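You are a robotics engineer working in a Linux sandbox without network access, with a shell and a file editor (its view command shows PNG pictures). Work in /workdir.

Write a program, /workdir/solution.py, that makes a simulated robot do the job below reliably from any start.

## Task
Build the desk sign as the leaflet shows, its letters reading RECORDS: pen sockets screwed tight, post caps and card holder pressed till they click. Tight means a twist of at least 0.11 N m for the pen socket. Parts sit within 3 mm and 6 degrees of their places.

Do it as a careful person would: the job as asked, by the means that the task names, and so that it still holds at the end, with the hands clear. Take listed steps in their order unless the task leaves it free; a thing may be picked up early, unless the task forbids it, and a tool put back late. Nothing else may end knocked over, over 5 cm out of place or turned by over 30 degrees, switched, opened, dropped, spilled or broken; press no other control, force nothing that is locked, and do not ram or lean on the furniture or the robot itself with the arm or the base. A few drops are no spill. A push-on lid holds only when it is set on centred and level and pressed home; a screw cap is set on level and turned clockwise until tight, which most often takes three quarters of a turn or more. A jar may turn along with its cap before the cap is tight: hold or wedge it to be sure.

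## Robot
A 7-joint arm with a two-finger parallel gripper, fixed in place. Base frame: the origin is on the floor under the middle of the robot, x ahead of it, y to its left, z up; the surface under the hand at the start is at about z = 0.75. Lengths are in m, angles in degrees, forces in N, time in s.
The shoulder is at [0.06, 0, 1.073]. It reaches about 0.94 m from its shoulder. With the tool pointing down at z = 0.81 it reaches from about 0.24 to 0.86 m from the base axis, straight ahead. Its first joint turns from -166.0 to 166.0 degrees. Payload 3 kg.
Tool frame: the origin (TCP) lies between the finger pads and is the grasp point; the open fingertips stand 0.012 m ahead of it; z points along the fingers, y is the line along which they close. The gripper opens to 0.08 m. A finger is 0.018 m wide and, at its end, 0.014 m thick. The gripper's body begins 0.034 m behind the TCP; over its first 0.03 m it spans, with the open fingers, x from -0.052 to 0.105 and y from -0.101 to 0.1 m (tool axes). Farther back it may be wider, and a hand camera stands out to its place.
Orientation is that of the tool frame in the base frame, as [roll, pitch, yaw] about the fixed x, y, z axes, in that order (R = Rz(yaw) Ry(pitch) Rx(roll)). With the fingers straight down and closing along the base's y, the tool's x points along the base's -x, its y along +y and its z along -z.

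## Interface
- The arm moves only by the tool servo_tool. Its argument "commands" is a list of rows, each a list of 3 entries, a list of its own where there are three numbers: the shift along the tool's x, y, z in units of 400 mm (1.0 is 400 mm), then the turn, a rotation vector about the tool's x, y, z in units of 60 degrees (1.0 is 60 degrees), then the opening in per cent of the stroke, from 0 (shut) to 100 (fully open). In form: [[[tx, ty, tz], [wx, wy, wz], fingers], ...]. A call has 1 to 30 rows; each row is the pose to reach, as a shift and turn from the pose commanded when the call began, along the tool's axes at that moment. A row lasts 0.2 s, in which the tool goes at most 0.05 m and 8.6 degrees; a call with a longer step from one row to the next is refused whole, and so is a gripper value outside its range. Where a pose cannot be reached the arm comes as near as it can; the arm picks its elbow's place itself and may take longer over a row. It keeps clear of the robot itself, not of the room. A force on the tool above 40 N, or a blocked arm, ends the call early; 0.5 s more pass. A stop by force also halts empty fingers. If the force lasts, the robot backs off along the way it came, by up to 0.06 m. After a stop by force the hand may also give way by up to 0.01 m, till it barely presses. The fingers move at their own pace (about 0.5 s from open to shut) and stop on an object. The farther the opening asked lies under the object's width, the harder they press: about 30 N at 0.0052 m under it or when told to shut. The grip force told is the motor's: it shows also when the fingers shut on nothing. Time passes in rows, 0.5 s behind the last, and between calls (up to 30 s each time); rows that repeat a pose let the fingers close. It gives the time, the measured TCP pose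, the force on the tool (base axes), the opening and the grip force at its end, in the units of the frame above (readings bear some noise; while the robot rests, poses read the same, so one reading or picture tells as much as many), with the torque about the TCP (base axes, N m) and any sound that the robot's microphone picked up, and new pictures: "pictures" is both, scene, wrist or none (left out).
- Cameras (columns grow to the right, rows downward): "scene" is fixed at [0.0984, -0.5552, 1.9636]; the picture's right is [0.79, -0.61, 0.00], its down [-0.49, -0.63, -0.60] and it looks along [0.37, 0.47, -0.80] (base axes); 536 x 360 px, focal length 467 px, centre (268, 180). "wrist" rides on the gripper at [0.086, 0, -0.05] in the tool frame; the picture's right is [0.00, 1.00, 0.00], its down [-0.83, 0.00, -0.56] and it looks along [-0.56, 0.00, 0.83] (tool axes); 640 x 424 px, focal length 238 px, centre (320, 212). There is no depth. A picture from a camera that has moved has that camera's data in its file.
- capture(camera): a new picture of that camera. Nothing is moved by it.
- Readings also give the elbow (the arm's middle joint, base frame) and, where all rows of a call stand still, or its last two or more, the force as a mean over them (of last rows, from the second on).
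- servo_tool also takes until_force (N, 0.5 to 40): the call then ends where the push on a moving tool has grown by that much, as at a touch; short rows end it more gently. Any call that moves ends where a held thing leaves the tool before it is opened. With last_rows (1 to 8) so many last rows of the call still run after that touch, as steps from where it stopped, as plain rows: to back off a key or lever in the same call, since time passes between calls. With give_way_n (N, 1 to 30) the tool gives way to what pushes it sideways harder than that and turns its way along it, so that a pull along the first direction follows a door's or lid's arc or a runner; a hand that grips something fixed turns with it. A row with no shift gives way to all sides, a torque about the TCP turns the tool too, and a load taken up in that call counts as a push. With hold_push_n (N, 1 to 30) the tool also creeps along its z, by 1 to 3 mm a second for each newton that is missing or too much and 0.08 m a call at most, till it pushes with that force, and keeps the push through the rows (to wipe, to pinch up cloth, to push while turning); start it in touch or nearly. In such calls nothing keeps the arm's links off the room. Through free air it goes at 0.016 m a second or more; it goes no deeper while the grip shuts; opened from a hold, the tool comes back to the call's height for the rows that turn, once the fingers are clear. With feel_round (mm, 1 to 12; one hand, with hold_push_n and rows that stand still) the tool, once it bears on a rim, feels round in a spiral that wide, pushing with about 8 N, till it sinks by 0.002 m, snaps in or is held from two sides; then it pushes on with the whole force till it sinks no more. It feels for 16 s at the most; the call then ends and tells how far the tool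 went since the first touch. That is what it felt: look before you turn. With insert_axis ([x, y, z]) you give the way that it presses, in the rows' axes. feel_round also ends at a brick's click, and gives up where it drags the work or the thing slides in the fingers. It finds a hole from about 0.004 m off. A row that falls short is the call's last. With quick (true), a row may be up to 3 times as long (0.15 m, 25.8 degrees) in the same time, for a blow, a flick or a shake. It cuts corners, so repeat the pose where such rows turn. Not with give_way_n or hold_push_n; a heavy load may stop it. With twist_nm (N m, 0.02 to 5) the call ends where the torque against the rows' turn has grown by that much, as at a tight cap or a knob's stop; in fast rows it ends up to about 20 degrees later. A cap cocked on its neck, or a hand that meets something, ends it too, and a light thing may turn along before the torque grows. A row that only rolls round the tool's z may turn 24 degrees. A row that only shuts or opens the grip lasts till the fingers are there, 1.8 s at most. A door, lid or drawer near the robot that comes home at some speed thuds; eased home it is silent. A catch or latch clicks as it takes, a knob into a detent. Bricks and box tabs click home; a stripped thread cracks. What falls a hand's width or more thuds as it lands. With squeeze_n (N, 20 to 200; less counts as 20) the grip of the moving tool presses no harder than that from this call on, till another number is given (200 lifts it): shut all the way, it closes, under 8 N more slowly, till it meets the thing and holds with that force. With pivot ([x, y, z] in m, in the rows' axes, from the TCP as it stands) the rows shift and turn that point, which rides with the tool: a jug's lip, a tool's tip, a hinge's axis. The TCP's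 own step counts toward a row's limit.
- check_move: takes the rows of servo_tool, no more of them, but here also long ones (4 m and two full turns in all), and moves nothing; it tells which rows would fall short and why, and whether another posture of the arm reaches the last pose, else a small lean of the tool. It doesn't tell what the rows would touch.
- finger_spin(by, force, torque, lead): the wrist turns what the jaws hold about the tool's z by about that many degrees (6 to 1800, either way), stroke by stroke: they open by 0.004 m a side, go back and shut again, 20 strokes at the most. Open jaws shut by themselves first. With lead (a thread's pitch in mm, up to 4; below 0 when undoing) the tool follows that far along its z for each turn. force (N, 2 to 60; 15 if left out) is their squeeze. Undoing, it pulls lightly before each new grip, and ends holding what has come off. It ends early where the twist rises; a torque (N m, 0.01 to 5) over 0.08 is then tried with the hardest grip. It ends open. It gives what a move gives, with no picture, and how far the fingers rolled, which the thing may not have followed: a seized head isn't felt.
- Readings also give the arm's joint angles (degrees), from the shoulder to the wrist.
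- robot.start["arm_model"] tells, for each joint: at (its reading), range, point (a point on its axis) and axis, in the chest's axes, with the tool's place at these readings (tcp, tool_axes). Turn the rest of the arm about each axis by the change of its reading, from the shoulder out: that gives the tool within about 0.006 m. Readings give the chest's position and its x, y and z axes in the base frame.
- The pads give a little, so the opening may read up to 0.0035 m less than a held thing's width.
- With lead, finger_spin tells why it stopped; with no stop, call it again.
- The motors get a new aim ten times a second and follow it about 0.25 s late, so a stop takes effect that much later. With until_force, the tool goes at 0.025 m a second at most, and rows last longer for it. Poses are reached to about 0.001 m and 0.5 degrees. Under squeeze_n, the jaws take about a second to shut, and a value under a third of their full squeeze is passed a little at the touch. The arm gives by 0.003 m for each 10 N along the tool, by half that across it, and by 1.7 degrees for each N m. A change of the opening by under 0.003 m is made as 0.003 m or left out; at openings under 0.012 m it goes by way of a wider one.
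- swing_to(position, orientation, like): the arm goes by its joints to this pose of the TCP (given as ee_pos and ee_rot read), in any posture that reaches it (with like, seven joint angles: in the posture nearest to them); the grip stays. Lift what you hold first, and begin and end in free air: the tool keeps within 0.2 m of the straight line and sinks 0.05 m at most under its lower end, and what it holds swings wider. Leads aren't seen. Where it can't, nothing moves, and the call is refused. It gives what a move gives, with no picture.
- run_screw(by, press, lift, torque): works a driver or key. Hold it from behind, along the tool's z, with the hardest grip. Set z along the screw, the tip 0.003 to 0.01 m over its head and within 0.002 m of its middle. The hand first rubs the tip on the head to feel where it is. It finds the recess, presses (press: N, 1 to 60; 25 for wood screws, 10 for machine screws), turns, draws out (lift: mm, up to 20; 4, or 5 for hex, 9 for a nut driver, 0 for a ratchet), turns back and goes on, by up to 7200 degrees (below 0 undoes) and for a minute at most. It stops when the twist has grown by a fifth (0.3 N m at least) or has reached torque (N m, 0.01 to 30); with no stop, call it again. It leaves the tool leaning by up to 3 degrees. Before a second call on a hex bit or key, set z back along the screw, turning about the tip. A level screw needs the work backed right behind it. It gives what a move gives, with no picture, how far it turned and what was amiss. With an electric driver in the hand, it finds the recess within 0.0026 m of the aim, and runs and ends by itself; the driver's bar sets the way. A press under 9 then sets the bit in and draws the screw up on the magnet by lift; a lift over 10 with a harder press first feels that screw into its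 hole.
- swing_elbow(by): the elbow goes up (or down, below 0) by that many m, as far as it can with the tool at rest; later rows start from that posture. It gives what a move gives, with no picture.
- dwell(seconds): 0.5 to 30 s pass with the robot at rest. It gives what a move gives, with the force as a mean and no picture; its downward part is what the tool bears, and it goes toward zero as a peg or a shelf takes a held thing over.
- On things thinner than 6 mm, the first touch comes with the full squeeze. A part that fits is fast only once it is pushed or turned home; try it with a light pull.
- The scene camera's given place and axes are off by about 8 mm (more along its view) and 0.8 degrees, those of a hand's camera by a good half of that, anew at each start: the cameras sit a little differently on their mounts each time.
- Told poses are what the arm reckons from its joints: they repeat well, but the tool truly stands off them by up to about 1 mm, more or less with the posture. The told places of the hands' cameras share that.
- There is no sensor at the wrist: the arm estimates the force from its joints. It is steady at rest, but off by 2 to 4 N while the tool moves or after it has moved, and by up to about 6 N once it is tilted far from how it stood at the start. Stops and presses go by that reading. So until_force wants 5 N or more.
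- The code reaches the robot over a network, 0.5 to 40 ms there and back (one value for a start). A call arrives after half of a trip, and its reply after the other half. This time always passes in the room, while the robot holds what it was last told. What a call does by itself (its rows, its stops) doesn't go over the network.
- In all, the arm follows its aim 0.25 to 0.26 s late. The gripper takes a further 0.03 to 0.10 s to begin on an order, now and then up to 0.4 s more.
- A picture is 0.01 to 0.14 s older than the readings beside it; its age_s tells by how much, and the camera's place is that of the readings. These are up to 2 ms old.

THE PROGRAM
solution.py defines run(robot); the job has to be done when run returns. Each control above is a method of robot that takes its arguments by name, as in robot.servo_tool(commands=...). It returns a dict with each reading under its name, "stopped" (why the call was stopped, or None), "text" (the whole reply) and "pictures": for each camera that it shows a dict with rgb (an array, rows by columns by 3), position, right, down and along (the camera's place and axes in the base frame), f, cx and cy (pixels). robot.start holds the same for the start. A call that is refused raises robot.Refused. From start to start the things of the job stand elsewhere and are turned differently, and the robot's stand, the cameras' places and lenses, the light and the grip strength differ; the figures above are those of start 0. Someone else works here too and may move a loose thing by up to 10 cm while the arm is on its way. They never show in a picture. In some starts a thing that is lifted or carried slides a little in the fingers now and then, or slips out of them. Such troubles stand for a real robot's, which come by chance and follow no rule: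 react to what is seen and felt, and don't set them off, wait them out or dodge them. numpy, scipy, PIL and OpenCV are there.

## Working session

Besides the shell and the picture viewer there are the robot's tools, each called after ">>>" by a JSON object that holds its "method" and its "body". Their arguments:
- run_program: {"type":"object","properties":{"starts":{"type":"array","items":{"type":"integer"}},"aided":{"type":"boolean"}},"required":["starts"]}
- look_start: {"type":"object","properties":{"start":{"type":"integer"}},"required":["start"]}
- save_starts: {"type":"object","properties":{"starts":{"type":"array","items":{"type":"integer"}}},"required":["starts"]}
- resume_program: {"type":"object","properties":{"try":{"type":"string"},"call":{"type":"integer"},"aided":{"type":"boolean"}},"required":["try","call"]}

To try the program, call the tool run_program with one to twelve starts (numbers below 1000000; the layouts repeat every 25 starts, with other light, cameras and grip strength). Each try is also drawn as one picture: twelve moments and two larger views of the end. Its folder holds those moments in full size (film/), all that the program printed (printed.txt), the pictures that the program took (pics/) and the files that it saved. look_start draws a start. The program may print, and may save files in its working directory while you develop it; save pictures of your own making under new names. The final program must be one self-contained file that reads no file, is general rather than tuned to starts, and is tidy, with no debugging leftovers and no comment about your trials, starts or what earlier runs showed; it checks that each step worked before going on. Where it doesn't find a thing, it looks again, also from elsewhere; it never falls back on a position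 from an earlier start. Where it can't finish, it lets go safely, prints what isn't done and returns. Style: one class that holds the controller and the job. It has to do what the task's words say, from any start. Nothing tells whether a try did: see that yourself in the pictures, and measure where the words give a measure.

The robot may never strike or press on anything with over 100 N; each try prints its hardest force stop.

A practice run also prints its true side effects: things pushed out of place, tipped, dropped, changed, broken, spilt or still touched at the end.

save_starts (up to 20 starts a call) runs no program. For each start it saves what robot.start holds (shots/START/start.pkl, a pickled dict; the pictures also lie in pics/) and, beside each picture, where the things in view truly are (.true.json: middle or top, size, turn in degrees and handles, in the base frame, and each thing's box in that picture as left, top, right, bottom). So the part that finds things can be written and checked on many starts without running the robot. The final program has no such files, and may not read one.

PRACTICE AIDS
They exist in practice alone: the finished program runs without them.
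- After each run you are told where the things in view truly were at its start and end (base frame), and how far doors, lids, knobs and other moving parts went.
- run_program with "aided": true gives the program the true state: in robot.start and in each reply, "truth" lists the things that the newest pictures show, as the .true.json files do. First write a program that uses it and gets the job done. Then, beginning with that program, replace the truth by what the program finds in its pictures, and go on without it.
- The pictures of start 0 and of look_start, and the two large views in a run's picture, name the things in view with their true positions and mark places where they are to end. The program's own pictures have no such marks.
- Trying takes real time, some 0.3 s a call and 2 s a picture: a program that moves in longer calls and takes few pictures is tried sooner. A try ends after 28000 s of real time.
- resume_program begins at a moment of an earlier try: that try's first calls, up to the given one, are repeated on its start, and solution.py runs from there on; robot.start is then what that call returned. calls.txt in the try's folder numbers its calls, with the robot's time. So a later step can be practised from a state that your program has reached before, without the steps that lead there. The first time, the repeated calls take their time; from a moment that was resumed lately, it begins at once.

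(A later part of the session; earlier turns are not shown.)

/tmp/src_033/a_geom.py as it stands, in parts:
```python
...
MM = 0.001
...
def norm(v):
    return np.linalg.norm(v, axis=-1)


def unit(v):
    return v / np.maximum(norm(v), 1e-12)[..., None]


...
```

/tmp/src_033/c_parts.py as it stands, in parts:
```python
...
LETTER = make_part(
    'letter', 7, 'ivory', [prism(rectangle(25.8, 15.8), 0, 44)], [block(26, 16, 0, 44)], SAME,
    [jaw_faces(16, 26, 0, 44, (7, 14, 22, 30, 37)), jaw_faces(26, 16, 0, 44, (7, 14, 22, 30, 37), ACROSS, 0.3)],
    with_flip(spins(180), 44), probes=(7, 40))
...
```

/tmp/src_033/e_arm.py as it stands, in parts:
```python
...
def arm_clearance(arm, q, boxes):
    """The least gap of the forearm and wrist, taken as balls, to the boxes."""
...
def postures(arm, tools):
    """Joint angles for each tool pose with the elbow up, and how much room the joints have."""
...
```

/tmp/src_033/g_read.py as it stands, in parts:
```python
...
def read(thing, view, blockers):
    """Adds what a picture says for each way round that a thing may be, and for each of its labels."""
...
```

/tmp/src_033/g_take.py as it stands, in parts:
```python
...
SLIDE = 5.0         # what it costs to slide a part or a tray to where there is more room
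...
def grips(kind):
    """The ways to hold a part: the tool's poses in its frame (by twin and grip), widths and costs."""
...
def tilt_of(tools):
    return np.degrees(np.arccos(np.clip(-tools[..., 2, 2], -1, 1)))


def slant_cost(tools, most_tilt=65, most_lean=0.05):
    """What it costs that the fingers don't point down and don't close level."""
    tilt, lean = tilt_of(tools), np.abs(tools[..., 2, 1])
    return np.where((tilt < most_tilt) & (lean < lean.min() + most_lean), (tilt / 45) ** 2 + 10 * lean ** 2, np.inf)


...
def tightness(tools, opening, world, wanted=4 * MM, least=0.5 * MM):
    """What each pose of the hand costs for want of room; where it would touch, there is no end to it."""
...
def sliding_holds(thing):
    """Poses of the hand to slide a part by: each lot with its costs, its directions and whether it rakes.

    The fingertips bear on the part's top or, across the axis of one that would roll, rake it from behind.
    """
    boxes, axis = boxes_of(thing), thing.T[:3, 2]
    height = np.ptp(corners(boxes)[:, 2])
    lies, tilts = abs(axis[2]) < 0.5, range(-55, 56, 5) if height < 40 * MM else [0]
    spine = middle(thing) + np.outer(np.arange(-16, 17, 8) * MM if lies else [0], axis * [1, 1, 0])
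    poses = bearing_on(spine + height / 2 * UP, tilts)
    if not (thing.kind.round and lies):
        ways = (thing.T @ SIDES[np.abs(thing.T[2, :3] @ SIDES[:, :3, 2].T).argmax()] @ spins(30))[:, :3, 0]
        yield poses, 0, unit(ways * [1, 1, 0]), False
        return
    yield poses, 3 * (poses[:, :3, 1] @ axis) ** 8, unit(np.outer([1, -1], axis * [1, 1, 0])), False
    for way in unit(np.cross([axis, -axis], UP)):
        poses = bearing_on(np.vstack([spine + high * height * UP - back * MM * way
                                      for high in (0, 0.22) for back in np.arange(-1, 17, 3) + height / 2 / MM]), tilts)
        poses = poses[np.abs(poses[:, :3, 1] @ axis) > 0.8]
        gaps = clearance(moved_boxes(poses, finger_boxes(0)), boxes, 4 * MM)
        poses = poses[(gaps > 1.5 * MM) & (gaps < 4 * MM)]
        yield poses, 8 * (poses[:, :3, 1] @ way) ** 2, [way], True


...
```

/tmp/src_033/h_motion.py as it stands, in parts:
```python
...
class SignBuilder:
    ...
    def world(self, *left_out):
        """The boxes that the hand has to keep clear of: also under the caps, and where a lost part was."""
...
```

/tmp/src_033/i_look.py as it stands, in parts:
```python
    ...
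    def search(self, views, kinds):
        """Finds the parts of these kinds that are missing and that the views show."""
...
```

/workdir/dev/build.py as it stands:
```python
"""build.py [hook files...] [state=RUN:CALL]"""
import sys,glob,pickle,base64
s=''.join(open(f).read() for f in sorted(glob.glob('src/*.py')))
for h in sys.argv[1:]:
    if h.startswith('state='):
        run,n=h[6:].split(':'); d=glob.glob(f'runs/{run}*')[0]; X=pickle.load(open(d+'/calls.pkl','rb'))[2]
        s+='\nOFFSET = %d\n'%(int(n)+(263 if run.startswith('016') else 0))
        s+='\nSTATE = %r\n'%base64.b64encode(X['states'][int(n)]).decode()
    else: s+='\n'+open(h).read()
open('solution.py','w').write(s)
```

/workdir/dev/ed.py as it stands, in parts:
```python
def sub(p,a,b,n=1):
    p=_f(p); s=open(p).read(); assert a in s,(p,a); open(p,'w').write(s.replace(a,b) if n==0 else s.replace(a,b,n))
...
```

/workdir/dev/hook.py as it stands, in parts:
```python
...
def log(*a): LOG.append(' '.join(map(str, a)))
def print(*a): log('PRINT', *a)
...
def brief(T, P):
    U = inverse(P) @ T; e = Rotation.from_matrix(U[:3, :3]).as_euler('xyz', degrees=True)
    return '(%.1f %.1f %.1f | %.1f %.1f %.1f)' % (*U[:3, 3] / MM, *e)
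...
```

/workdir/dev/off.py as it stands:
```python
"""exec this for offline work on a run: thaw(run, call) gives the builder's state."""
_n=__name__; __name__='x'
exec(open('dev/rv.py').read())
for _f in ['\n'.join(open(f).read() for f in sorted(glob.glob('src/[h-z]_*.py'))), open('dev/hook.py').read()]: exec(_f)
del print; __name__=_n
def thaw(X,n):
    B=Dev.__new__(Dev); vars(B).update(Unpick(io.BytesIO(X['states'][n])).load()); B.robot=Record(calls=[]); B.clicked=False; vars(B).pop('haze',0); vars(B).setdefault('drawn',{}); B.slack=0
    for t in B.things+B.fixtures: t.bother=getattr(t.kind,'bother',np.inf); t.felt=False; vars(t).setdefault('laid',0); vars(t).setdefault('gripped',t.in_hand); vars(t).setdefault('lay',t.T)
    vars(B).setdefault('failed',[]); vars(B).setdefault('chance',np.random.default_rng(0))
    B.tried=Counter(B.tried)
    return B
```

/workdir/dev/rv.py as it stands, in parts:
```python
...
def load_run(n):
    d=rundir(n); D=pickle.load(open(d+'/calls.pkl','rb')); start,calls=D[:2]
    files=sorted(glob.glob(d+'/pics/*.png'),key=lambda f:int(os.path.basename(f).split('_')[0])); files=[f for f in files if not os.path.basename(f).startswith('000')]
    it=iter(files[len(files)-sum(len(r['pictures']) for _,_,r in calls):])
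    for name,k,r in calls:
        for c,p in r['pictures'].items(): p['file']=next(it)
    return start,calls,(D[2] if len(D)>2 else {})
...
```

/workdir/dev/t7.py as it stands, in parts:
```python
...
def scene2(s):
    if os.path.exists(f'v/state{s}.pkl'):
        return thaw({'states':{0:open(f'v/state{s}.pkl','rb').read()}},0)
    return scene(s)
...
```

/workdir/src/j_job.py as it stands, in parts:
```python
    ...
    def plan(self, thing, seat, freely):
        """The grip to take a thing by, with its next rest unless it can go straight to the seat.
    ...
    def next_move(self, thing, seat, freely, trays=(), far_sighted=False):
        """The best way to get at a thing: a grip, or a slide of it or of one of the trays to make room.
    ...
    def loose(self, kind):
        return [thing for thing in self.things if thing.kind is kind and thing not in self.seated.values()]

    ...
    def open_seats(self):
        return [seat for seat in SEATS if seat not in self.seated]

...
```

View /workdir/v/a.png

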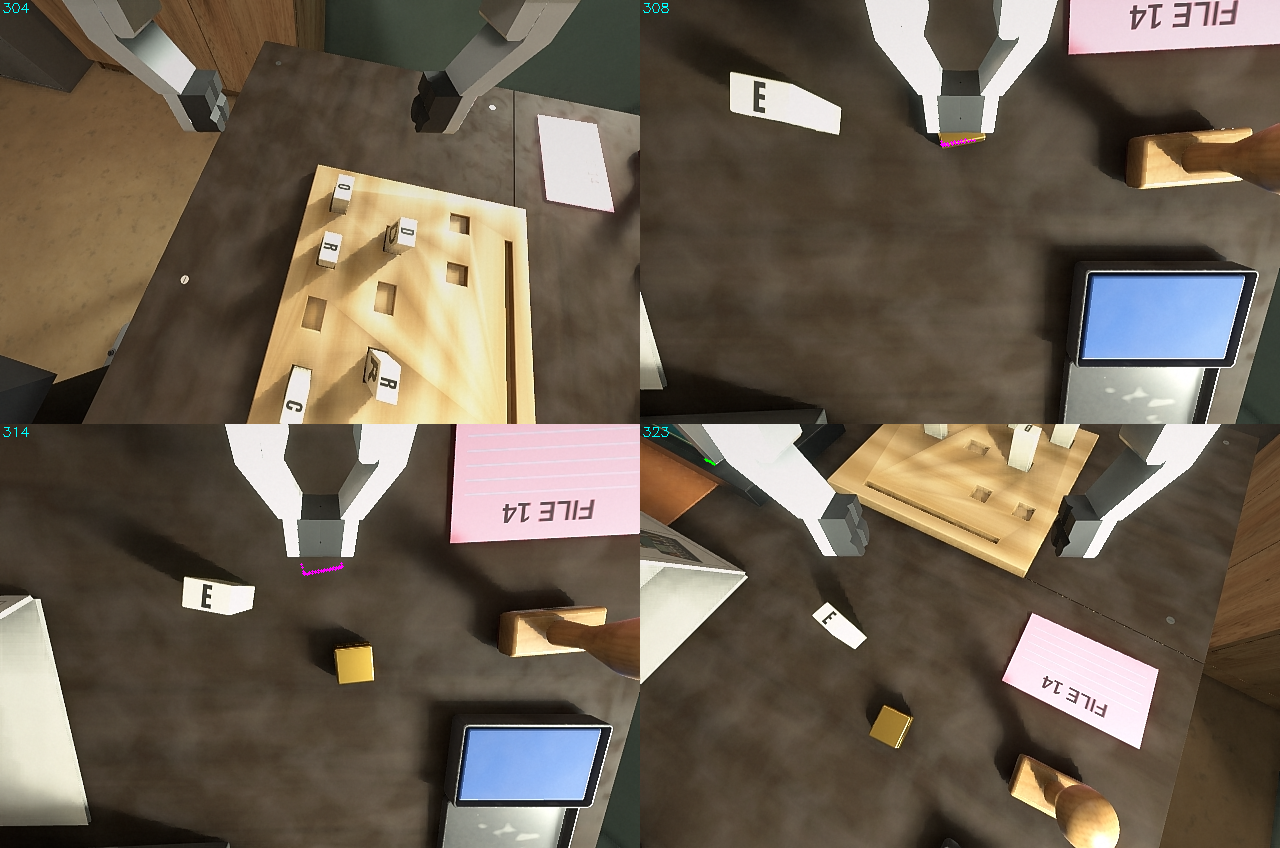

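```bash
cd /workdir; cat > dev/slides.py <<'EOF'
import glob,re,numpy as np
rows=[]
for f in sorted(glob.glob('runs/0[23][0-9]_start*/log.txt')):
    if int(f[5:8])<26: continue
    L=open(f).read().split('\n')
    for i,l in enumerate(L):
        m=re.match(r'  SLIDE #(\d+) (.*?) \((.*?)\) by \[(.*?)\] tool \((.*?)\) cost (\S+)',l)
        if not m or m[2]=='tray': continue
        blk=[]
        for k in L[i+1:]:
            if k.startswith(('STEP','  SLIDE','  TAKE')): break
            blk.append(k)
        by=np.array(m[4].split(),float); tool=np.array(m[5].replace('|','').split(),float); th=np.array(m[3].replace('|','').split(),float)
        push=[b for b in blk if 'hold_push' in b]; rf=[b for b in blk if 'refit' in b]
        last=re.search(r' (\d\.\d\d) \(.*\) \[(.*?)\|',rf[-1]) if rf else None
        zs=[float(re.search(r' z (\S+)',b)[1]) for b in push]
        print(f[5:-8],m[2],'up' if abs(th[3])<20 else 'lies','push' if push else 'rake','tilt %.0f'%np.hypot(tool[4],180-abs(tool[3])),'by %.0f'%np.linalg.norm(by),'dz %.1f'%(zs[-1]-zs[0] if zs else 0), (last[1],last[2]) if last else '', 'LOST' if any('FORGET' in b for b in blk) else '')
EOF
python dev/slides.py
cat > dev/t52.py <<'EOF'
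exec(open('dev/off.py').read())
import sys,time
start,calls,X=load_run(sys.argv[1])
for n in sys.argv[2:]:
    B=thaw(X,int(n))
    seat=B.open_seats()[0]; thing=(B.loose(seat.kind) or [B.lost[-1]])[0]
    if thing not in B.things: B.things.append(thing)
    print(n,brief(thing.T,B.site))
    for free in (False,True):
        p=B.plan(thing,seat,free)
        print(' plan',free,p.cost, p.least, *((brief(thing.T@p.T,B.site),[o.kind.name for o in p.in_the_way],p.rough,bool(p.then)) if np.isfinite(p.cost) else ()))
    o=grips(thing.kind); tools=(thing.T@o.T).reshape(-1,4,4); c=slant_cost(tools,75,0.4); ok=np.isfinite(c)
    tools=tools[ok]; q,sp=postures(B.arm,tools); ti=tightness(tools,31*MM,B.world(thing,*B.loose(LETTER)))
    for k in np.argsort(-sp)[:14]: print('   ',brief(tools[k],B.site),'spare %.1f'%sp[k],'tight %.1f'%ti[k],np.round(q[k]), '%.0f'%(arm_clearance(B.arm,q[k:k+1],B.world(thing))[0]/MM))
EOF
OMP_NUM_THREADS=1 python dev/t52.py 033_start100 304 325
```

```text
026_start60 pen socket lies push tilt 35 by 40 dz 0.1 ('0.66', '-2.2 2.2 -0.0 ') 
027_start47 post cap up push tilt 10 by 20 dz 0.0 ('0.68', '-1.2 -0.3 -0.0 ') 
027_start48 pen socket lies push tilt 30 by 80 dz 0.3 ('0.71', '2.1 1.0 -0.0 ') 
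027_start68 post cap up push tilt 5 by 20 dz 0.0 ('0.75', '-1.2 -1.8 -0.0 ') 
027_start69 pen socket lies rake tilt 35 by 60 dz 0.0 ('0.70', '-0.9 0.6 0.0 ') 
027_start85 pen socket lies push tilt 35 by 40 dz 0.0 ('0.62', '-0.9 1.1 -0.0 ') 
028_start50 post cap up push tilt 45 by 20 dz 0.0 ('0.89', '-5.7 7.7 -0.0 ') 
028_start50 post cap up push tilt 40 by 39 dz -0.1 ('0.59', '-0.4 1.1 0.0 ') 
028_start52 pen socket lies push tilt 30 by 40 dz -10.8 ('0.32', '0.0 0.0 0.0 ') LOST
028_start52 pen socket lies push tilt 35 by 60 dz -0.1 ('0.58', '-0.1 -0.1 -0.0 ') 
028_start52 post cap up push tilt 5 by 20 dz -0.1 ('0.62', '-1.1 1.1 -0.0 ') 
028_start54 pen socket lies rake tilt 10 by 40 dz 0.0 ('0.82', '3.2 3.4 0.0 ') 
028_start55 pen socket lies push tilt 25 by 20 dz 0.2 ('0.63', '-0.1 1.4 -0.0 ') 
028_start59 post cap up push tilt 20 by 60 dz 0.0 ('0.63', '-2.7 0.8 -0.0 ') 
028_start59 letter lies push tilt 40 by 40 dz -0.3 ('0.98', '0.2 -0.1 -0.0 ') 
028_start59 letter lies push tilt 5 by 40 dz -0.1 ('0.99', '0.5 -0.6 0.0 ') 
028_start63 pen socket lies push tilt 30 by 60 dz -0.2 ('0.68', '3.3 -1.2 0.0 ') 
030_start5 pen socket lies push tilt 20 by 20 dz -0.2 ('0.60', '3.7 0.8 -0.0 ') 
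031_start110 pen socket lies push tilt 35 by 60 dz 0.4 ('0.48', '-3.2 8.0 0.0 ') 
031_start110 pen socket lies rake tilt 35 by 20 dz 0.0 ('0.48', '-4.4 3.8 0.0 ') 
031_start72 post cap up push tilt 10 by 20 dz -0.1 ('0.68', '-0.3 -1.0 -0.0 ') 
031_start73 pen socket lies push tilt 30 by 80 dz -0.2 ('0.68', '2.3 1.6 -0.0 ') 
031_start73 pen socket lies push tilt 10 by 60 dz 0.2 ('0.75', '0.3 0.4 0.0 ') 
031_start93 pen socket lies rake tilt 50 by 40 dz 0.0 ('0.54', '0.0 0.0 0.0 ') 
031_start94 pen socket lies rake tilt 45 by 100 dz 0.0 ('0.89', '0.0 0.0 0.0 ') 
032_start75 post cap up push tilt 45 by 60 dz -14.9 ('0.04', '0.0 0.0 0.0 ') LOST
032_start75 post cap up push tilt 40 by 20 dz 0.0 ('0.62', '1.2 11.4 -0.0 ') 
032_start75 post cap up push tilt 35 by 39 dz 0.1 ('0.63', '0.0 0.0 0.0 ') 
032_start77 pen socket lies push tilt 35 by 40 dz 0.0 ('0.75', '0.2 0.1 -0.0 ') 
032_start77 post cap up push tilt 0 by 20 dz -0.1 ('0.77', '0.1 0.1 0.0 ') 
032_start80 pen socket lies push tilt 20 by 20 dz -0.2 ('0.72', '-2.1 1.2 -0.0 ') 
032_start84 post cap up push tilt 15 by 60 dz 0.1 ('0.62', '-0.6 0.0 -0.0 ') 
032_start84 letter lies push tilt 20 by 40 dz 0.0 ('0.95', '-0.4 -0.3 -0.0 ') 
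032_start84 letter lies push tilt 5 by 40 dz 0.0 ('0.99', '-0.3 0.5 -0.0 ') 
032_start88 pen socket lies push tilt 40 by 80 dz -0.8 ('0.86', '4.2 -2.1 0.0 ') 
032_start90 pen socket lies push tilt 35 by 40 dz -0.1 ('0.67', '-3.2 0.4 -0.0 ') 
032_start90 pen socket lies rake tilt 50 by 40 dz 0.0 ('0.61', '0.0 0.0 0.0 ') 
033_start100 post cap up push tilt 45 by 40 dz -6.8 ('0.08', '0.0 0.0 0.0 ') LOST
033_start102 pen socket lies push tilt 35 by 60 dz -0.3 ('0.58', '0.4 0.7 -0.0 ') 
033_start102 post cap up push tilt 0 by 20 dz 0.0 ('0.73', '0.6 -1.1 -0.0 ') 
033_start105 pen socket lies push tilt 20 by 20 dz -0.2 ('0.64', '1.7 1.8 -0.0 ') 
033_start97 post cap up push tilt 10 by 20 dz 0.1 ('0.75', '-0.2 0.9 0.0 ') 
033_start98 pen socket lies push tilt 30 by 60 dz 0.4 ('0.72', '0.3 2.3 -0.0 ') 
304 (-436.4 154.4 -0.0 | -0.0 0.0 100.8)
 plan False inf 0.12000000000501296
 plan True 19.097450423971416 0.12000000000501296 (-434.3 147.5 19.0 | -176.9 -31.0 104.5) ['letter'] True True
    (-435.8 151.6 9.8 | -180.0 45.0 -79.2) spare 9.8 tight inf [ 44.  85. -23.  43. -14.  16.  52.] 6
    (-435.8 151.6 9.8 | 180.0 -45.0 100.8) spare 9.7 tight inf [  45.   85.  -23.   43.  -14.   16. -128.] 6
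    (-436.4 154.4 7.0 | 180.0 -45.0 100.8) spare 8.7 tight inf [  44.   88.  -23.   39.  -14.   17. -129.] 3
    (-436.4 154.4 7.0 | -180.0 45.0 -79.2) spare 8.5 tight inf [ 43.  88. -23.  38. -14.  18.  51.] 3
    (-435.3 148.8 12.6 | -180.0 45.0 -79.2) spare 8.4 tight inf [ 46.  84. -24.  46. -14.  14.  52.] 5
    (-435.3 148.8 12.6 | 180.0 -45.0 100.8) spare 8.4 tight inf [  46.   83.  -24.   46.  -14.   14. -128.] 5
    (-434.8 146.0 15.5 | -180.0 45.0 -79.2) spare 7.3 tight inf [ 46.  82. -24.  49. -14.  13.  53.] 5
    (-434.8 146.0 15.5 | 180.0 -45.0 100.8) spare 7.3 tight inf [  46.   82.  -24.   49.  -14.   13. -127.] 5
    (-436.4 154.4 7.0 | -180.0 60.0 -79.2) spare -1.4 tight inf [ 53.  94. -50.  43. -15.   5.  79.] -37
    (-436.4 154.4 7.0 | 180.0 -60.0 100.8) spare -1.4 tight inf [  53.   94.  -50.   43.  -15.    5. -101.] -37
    (-435.7 151.0 9.0 | -180.0 60.0 -79.2) spare -3.0 tight inf [ 55.  93. -51.  47. -14.   3.  79.] -35
    (-435.7 151.0 9.0 | 180.0 -60.0 100.8) spare -3.0 tight inf [  55.   93.  -51.   47.  -14.    3. -101.] -35
    (-435.1 147.6 11.0 | -180.0 60.0 -79.2) spare -4.3 tight inf [ 56.  92. -52.  50. -13.   2.  79.] -33
    (-435.1 147.6 11.0 | 180.0 -60.0 100.8) spare -4.4 tight inf [  56.   92.  -52.   50.  -13.    2. -101.] -33
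325 (-435.0 199.2 -0.9 | -2.4 -1.6 97.0)
 plan False inf 0.13175958427266796
 plan True inf 0.13175958427266796
    (-435.2 199.0 6.1 | -175.0 61.5 -78.7) spare -99.0 tight inf [ 56.  89. -46.  55. -17.   6.  79.] -43
    (-435.2 199.0 6.1 | -176.6 46.5 -80.6) spare -99.0 tight inf [ 46.  84.  -5.  48.  52. -15. -21.] -22
    (-435.2 199.0 6.1 | -177.2 31.6 -81.6) spare -99.0 tight inf [ 55.  75. -22.  60.  47.   2.   0.] 36
    (-435.2 199.0 6.1 | -177.5 16.6 -82.3) spare -99.0 tight inf [ 48.  85. -29.  37.  21.  39.  28.] 67
    (-435.2 199.0 6.1 | -177.6 1.6 -83.0) spare -99.0 tight inf [37. 76. -7. 48.  6. 36. 26.] 86
    (-435.2 199.0 6.1 | -177.6 -13.4 -83.6) spare -99.0 tight inf [27. 74.  8. 51. -6. 38. 26.] 79
    (-435.2 199.0 6.1 | -177.3 -28.4 -84.3) spare -99.0 tight inf [ 19.  68.  17.  67. -17.  25.  29.] 87
    (-435.2 199.0 6.1 | -176.7 -43.4 -85.3) spare -99.0 tight inf [ 13.  68.  24.  65. -24.  28.  28.] 101
    (-435.2 199.0 6.1 | -175.5 -58.3 -86.9) spare -99.0 tight inf [ 17.  70.  20.  58. -23.  29.  23.] 106
    (-435.2 199.0 6.1 | -171.8 -73.2 -90.9) spare -99.0 tight inf [ 46. 101. -77.  30.  58.  52.  12.] 47
    (-434.9 195.5 8.0 | -175.0 61.5 -78.7) spare -99.0 tight inf [ 52.  96. -50.  55. -11.  12.  75.] -58
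    (-435.0 196.1 8.8 | -176.6 46.5 -80.6) spare -99.0 tight inf [ 43.  83.   1.  53.  44. -19. -19.] -32
    (-435.1 196.9 9.5 | -177.2 31.6 -81.6) spare -99.0 tight inf [ 42.  69.  -0.  73.  36. -12.  -6.] 5
    (-435.2 197.8 9.9 | -177.5 16.6 -82.3) spare -99.0 tight inf [ 51.  74. -25.  57.  24.  22.  22.] 62
```

```bash
cd /workdir; python - <<'EOF'
exec(open('dev/ed.py').read())
sub('src/g_take.py','''        yield poses, 0, unit(ways * [1, 1, 0]), False
''','''        yield poses, (tilt_of(poses) / 25) ** 4, unit(ways * [1, 1, 0]), False      # slanting fingertips skid on a flat top
''')
EOF
cat > dev/t53.py <<'EOF'
exec(open('dev/off.py').read())
import sys,time
for a in sys.argv[1:]:
    r,n=a.split(':')
    start,calls,X=load_run(r)
    B=thaw(X,int(n))
    seat=B.open_seats()[0]
    for thing in B.loose(seat.kind):
        m=B.next_move(thing,seat,True,B.trays)
        print(a,thing.kind.name,brief(thing.T,B.site),'%.1f'%m.cost,[o.kind.name for o in getattr(m,'in_the_way',[])], ('slide',m.things[0].kind.name if m.things[0] not in B.trays else 'tray',np.round(m.by@B.site[:3,:3]/MM),brief(m.tool,B.site)) if hasattr(m,'by') else ('grip',brief(thing.T@m.T,B.site),m.rough) if np.isfinite(m.cost) else '')
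EOF
OMP_NUM_THREADS=1 python dev/t53.py 033_start100:277 033_start100:294 033_start100:304 032_start75:304 032_start75:345 032_start75:355
python - <<'EOF'
import glob,re,collections
D=collections.defaultdict(list)
for f in sorted(glob.glob('/workdir/runs/03[123]_start*/log.txt')+glob.glob('/workdir/runs/02[78]_start*/log.txt')):
    n=int(re.search(r'start(\d+)',f)[1]); t=open(f).read()
    P=[l[6:] for l in t.split('\n') if l.startswith('PRINT')]
    D[n%25].append('%s/%d:%s%d'%(f.split('/')[3][1:3],n,'' if 'the sign is built' in P else 'FAIL ',len([p for p in P if 'slipped' not in p and 'built' not in p])))
for k in sorted(D): print(k,*D[k])
EOF
```

```text
033_start100:277 post cap (-436.4 154.4 -0.0 | -0.0 0.0 100.8) 29.1 ['letter'] ('slide', 'tray', array([  -0., -120.,   -0.]), '(-325.0 15.5 26.0 | 180.0 -0.0 15.0)')
033_start100:294 post cap (-436.4 154.4 -0.0 | -0.0 0.0 100.8) 23.1 [] ('slide', 'tray', array([  -0., -120.,   -0.]), '(-325.0 15.5 26.0 | 180.0 -0.0 15.0)')
033_start100:304 post cap (-436.4 154.4 -0.0 | -0.0 0.0 100.8) 16.8 [] ('slide', 'post cap', array([ 26., -30.,   0.]), '(-436.7 154.7 29.0 | -180.0 35.0 -45.0)')
032_start75:304 post cap (-435.9 154.8 -0.0 | -0.0 -0.0 99.9) 16.9 [] ('slide', 'post cap', array([ 26., -31.,   0.]), '(-436.2 155.2 29.0 | -180.0 35.0 -45.2)')
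032_start75:345 post cap (-407.4 185.6 -0.0 | -0.0 0.0 111.7) 13.9 [] ('grip', '(-403.7 177.5 17.5 | -179.7 -38.3 117.0)', True)
032_start75:355 post cap (-409.3 177.9 -0.0 | -0.0 0.0 114.3) 13.0 [] ('grip', '(-406.5 170.9 18.8 | -178.3 -34.0 106.0)', True)
0 28/50:1 32/75:FAIL 33 33/100:FAIL 6
1 27/51:FAIL 31 31/76:0 33/101:1
2 28/52:8 32/77:2 33/102:1
3 28/53:1 32/78:1 33/103:0
4 28/54:1 32/79:1 33/104:1
5 28/55:19 32/80:0 33/105:0
6 28/56:FAIL 7 32/81:0 33/106:0
7 27/57:0 31/82:0
8 28/58:0 32/83:0
9 28/59:4 32/84:4
10 27/85:15 31/110:1
11 28/61:11 32/86:0
12 27/62:FAIL 6 31/87:0 32/112:1
13 28/63:0 32/88:0
14 27/64:0 31/89:1
15 32/90:3
16 27/66:FAIL 17 31/91:0
17 27/67:0 31/92:1
18 27/68:6 31/93:0
19 27/69:FAIL 4 31/94:1
20 28/70:0 33/95:0
21 28/71:2 33/96:0
22 27/47:0 31/72:0 33/97:0
23 27/48:FAIL 17 31/73:1 33/98:1
24 27/49:FAIL 27 31/74:0 33/99:0
```

View /workdir/v/fin33.png

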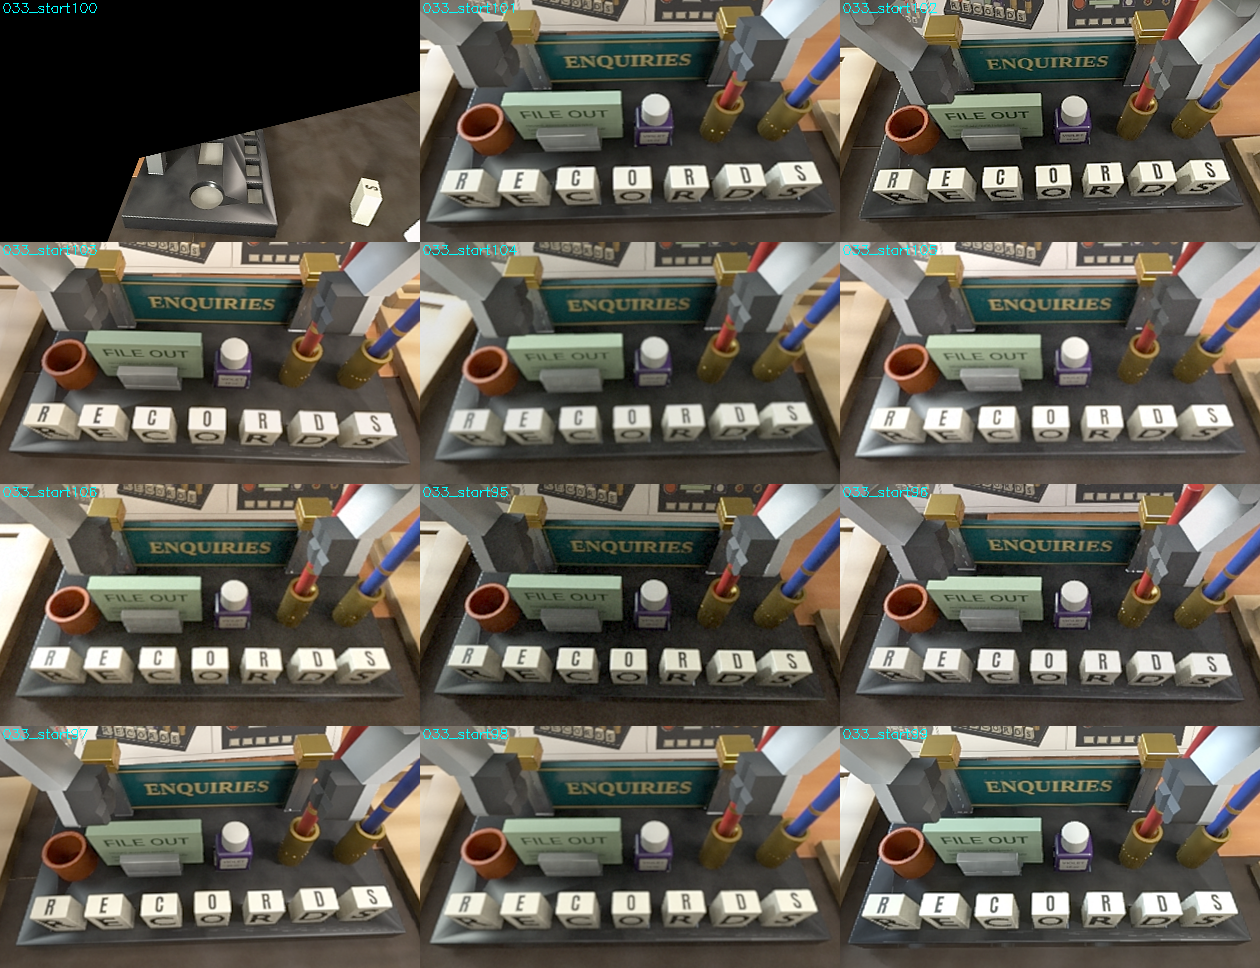

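```bash
cd /workdir; sed -i 's|(tilt_of(poses) / 25) \*\* 4|(tilt_of(poses) / 20) ** 4|' src/g_take.py
OMP_NUM_THREADS=1 python dev/t53.py 033_start100:277 033_start100:294 033_start100:304 032_start75:304 032_start75:345; python dev/build.py dev/hook.py;  cat dev/smoke.py | head -70
```

```text
033_start100:277 post cap (-436.4 154.4 -0.0 | -0.0 0.0 100.8) 31.3 ['letter'] ('slide', 'tray', array([  -0., -120.,   -0.]), '(-325.0 15.5 26.0 | 180.0 -0.0 15.0)')
033_start100:294 post cap (-436.4 154.4 -0.0 | -0.0 0.0 100.8) 25.3 [] ('slide', 'tray', array([  -0., -120.,   -0.]), '(-325.0 15.5 26.0 | 180.0 -0.0 15.0)')
033_start100:304 post cap (-436.4 154.4 -0.0 | -0.0 0.0 100.8) 19.1 ['letter'] ('grip', '(-434.3 147.5 19.0 | -176.9 -31.0 104.5)', True)
032_start75:304 post cap (-435.9 154.8 -0.0 | -0.0 -0.0 99.9) 19.2 ['letter'] ('grip', '(-433.6 148.2 18.8 | -177.5 -31.5 112.5)', True)
032_start75:345 post cap (-407.4 185.6 -0.0 | -0.0 0.0 111.7) 13.9 [] ('grip', '(-403.7 177.5 17.5 | -179.7 -38.3 117.0)', True)
"""smoke.py LAYOUT...: the whole job on a kinematic stand-in, with sight taken for granted."""
_n5=__name__; __name__='y'
exec(open('dev/t7.py').read()); __name__=_n5
real=dict(sighted=sighted,fit=fit,best_start=best_start); count=[0]
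def sighted(shape,T,*a):
    count[0]+=1
    if count[0]%7==0: real['sighted'](shape,T,*a)
    return T,.7+.2*(count[0]%5>0)+np.float64(0)
def fit(shape,T,*a,**k): return T,np.float64(.9)
def best_start(shape,poses,views,blockers,shifts,*a): return poses[len(poses)//2],real['best_start'](shape,poses[:1],views,blockers,shifts[:3],*a)[1]
def read(*a): pass
def turn_right_way(*a): return 9,False
class Smoke(Dev):
    def keep(s): pass
    def choose_letter(s,loose,seat): return s.last if s.last in loose else loose[0]
    def look_again(s,t): pass
    def seek(s,kind):
        for t in s.lost[::-1]:
            if s.missing(t.kind) and t not in s.things: s.things.append(t)
    def review(s,views): pass
    def see_lean(s,pen,seat):
        super().see_lean(pen,seat); pen.T=s.plinth.T@seat.T@turn('x',5 if s.tried[seat]<2 else 1)
    def take(s,t,g,label=None): s.robot.width=g.opening-PLAY if not g.rough else min(f.width for f in t.kind.faces); super().take(t,g,label)
    def slide(s,m): s.robot.width=0; super().slide(m)
    def creep(s,goal,force=7,*a,**k):
        if force==5: super().creep(shifted(goal,6*MM*UP),force,*a,**k); return True
        if force==6: super().creep(shifted(goal,12*MM*UP),force,*a,**k); return True
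        if sys._getframe(1).f_code.co_name=='insert': super().creep(shifted(goal,6*MM*UP),force,*a,**k); return True
        return super().creep(goal,force,*a,**k)
for s in map(int,sys.argv[1:]):
    t0=time.time(); B=scene2(s); B.__class__=Smoke; R=make(M,s); R.arm=B.arm; R.q=B.joints; R.T=B.tool; R.calls=[]; R.width=0; R.rows=0; servo=R.servo_tool
    def servo_tool(commands,**k):
        R.calls.append(0); R.rows+=len(commands)+2.5; r=servo(commands,**k); R.gap=r['finger_gap']=max(commands[-1][2]*WIDE/100,R.width if R.gap>=R.width-1e-4 else 0); r['ft_force']=[0,0,0]
        assert M.joint_room(R.arm,R.q)>-4,('JOINTS',np.round(R.q))
        if k.get('hold_push_n')==30: r['heard']='snap'
        return r
    def spin(**k): R.gap=.03; return {**R.reply(),'ft_force':[0,0,0],'fingers rolled':1400,'stopped':'tight'}
    def elbow(by): R.q=postures(R.arm,[R.T])[0][0]; return {**R.reply(),'ft_force':[0,0,0]}
    R.servo_tool,R.finger_spin,R.swing_elbow=servo_tool,spin,elbow; B.robot=R; B.reply={'ft_force':[0,0,0]}; LOG.clear()
    for t in B.things: t.evidence=t.evidence*0
    B.find_plinth=B.survey=lambda:None
    import builtins; print=lambda *a:log('PRINT',*a)
    try: B.run()
    except Exception: log('PRINT',traceback.format_exc()[-700:])
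    print=builtins.print; open(f'/tmp/smoke{s}.txt','w').write('\n'.join(LOG))
    print(s,'%d takes %d slides, %.0f s moving, cpu %.0f:'%(sum('TAKE' in l for l in LOG),sum('SLIDE' in l for l in LOG),R.rows*.2,time.time()-t0),'; '.join(l[6:] for l in LOG if l.startswith('PRINT'))[-900:],flush=True)
```

```bash
cd /workdir; export OMP_NUM_THREADS=1; (timeout 570 python dev/smoke.py 0 2 9 18 22 4 6 8 10 12 14 > /tmp/sA.txt 2>&1 &) ; timeout 570 python dev/smoke.py 1 3 5 7 11 13 15 16 17 19 21 > /tmp/sB.txt 2>&1; sleep 5; cat /tmp/sA.txt /tmp/sB.txt; grep -h "SLIDE\|rough" /tmp/smoke0.txt /tmp/smoke9.txt | cut -c1-180
```

```text
0 29 takes 4 slides, 845 s moving, cpu 54: the sign is built
2 26 takes 3 slides, 754 s moving, cpu 44: the sign is built
9 28 takes 4 slides, 819 s moving, cpu 73: the sign is built
18 28 takes 4 slides, 861 s moving, cpu 41: the sign is built
22 26 takes 1 slides, 750 s moving, cpu 45: the sign is built
4 29 takes 0 slides, 774 s moving, cpu 69: the sign is built
6 27 takes 0 slides, 725 s moving, cpu 19: the sign is built
8 28 takes 2 slides, 784 s moving, cpu 32: the sign is built
10 26 takes 4 slides, 770 s moving, cpu 38: the sign is built
12 27 takes 2 slides, 741 s moving, cpu 34: the sign is built
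1 28 takes 3 slides, 809 s moving, cpu 73: the sign is built
3 26 takes 0 slides, 708 s moving, cpu 36: the sign is built
5 29 takes 3 slides, 808 s moving, cpu 36: the sign is built
7 26 takes 1 slides, 693 s moving, cpu 34: the sign is built
11 26 takes 2 slides, 761 s moving, cpu 27: the sign is built
13 28 takes 3 slides, 805 s moving, cpu 52: the sign is built
15 26 takes 4 slides, 782 s moving, cpu 49: the sign is built
16 22 takes 0 slides, 575 s moving, cpu 20: no letter is to be seen; no letter is to be seen; no letter is to be seen; no letter is to be seen; no letter is to be seen; not done: letter S, red pen, blue pen
17 29 takes 2 slides, 825 s moving, cpu 44: the sign is built
19 28 takes 3 slides, 808 s moving, cpu 46: the sign is built
21 28 takes 2 slides, 784 s moving, cpu 28: the sign is built
  SLIDE #0 tray (324.7 15.2 -0.0 | 0.0 -0.0 -0.0) by [  -0. -120.    0.] tool (364.7 15.2 26.0 | -180.0 -0.0 -104.9) cost 18.7
  SLIDE #156 tray (-325.2 14.9 -0.0 | -0.0 0.0 0.1) by [  -0. -120.    0.] tool (-325.2 14.9 26.0 | 180.0 -0.0 30.1) cost 25.5
  TAKE #177 post cap   (-436.4 153.8 -0.0 | -0.0 0.0 98.9) tool (-434.2 147.1 18.8 | -177.5 -31.5 111.5) open 39 cost 13.2 rough cpu 42
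  SLIDE #415 tray (324.7 -104.8 -0.0 | 0.0 -0.0 -0.0) by [  0. 120.   0.] tool (324.7 -242.8 16.0 | -180.0 -15.0 -90.0) cost 7.6
  SLIDE #424 tray (-325.2 -105.1 -0.0 | -0.0 0.0 0.1) by [  0. 120.   0.] tool (-325.1 -243.1 16.0 | 180.0 -15.0 -89.9) cost 7.6
  SLIDE #44 tray (324.5 15.1 -0.0 | 0.0 -0.0 0.0) by [  -0. -120.    0.] tool (344.5 15.1 26.0 | -180.0 -0.0 -105.0) cost 18.9
  SLIDE #147 post cap (-435.5 164.3 -0.0 | -0.0 0.0 85.0) by [60. -5.  0.] tool (-439.5 168.3 27.9 | -180.0 15.0 -45.0) cost 7.6
  SLIDE #300 letter (-249.7 157.7 8.0 | 90.0 0.0 165.6) by [-39. -11.  -0.] tool (-242.8 165.0 29.9 | 180.0 -15.0 15.0) cost 21.8
  SLIDE #413 tray (324.5 -104.9 -0.0 | 0.0 -0.0 0.0) by [  0. 120.   0.] tool (324.5 -242.9 16.0 | -180.0 -15.0 -90.0) cost 7.6
```

```bash
cd /workdir; cat /tmp/sA.txt | tail -1; grep -c "TAKE.*letter" /tmp/smoke16.txt; OMP_NUM_THREADS=1 python - <<'EOF'
__name__='y'
exec(open('dev/t7.py').read())
B=scene2(16); print([t.kind.name for t in B.things].count('letter'))
EOF
python dev/build.py dev/hook.py; rm -rf /tmp/src_034; cp -r src /tmp/src_034; grep -n "/ 20) \*\* 4" solution.py | cut -c1-80
```

```text
14 26 takes 0 slides, 694 s moving, cpu 30: the sign is built
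6
6
1176:        yield poses, (tilt_of(poses) / 20) ** 4, unit(ways * [1, 1, 0]), Fa
```

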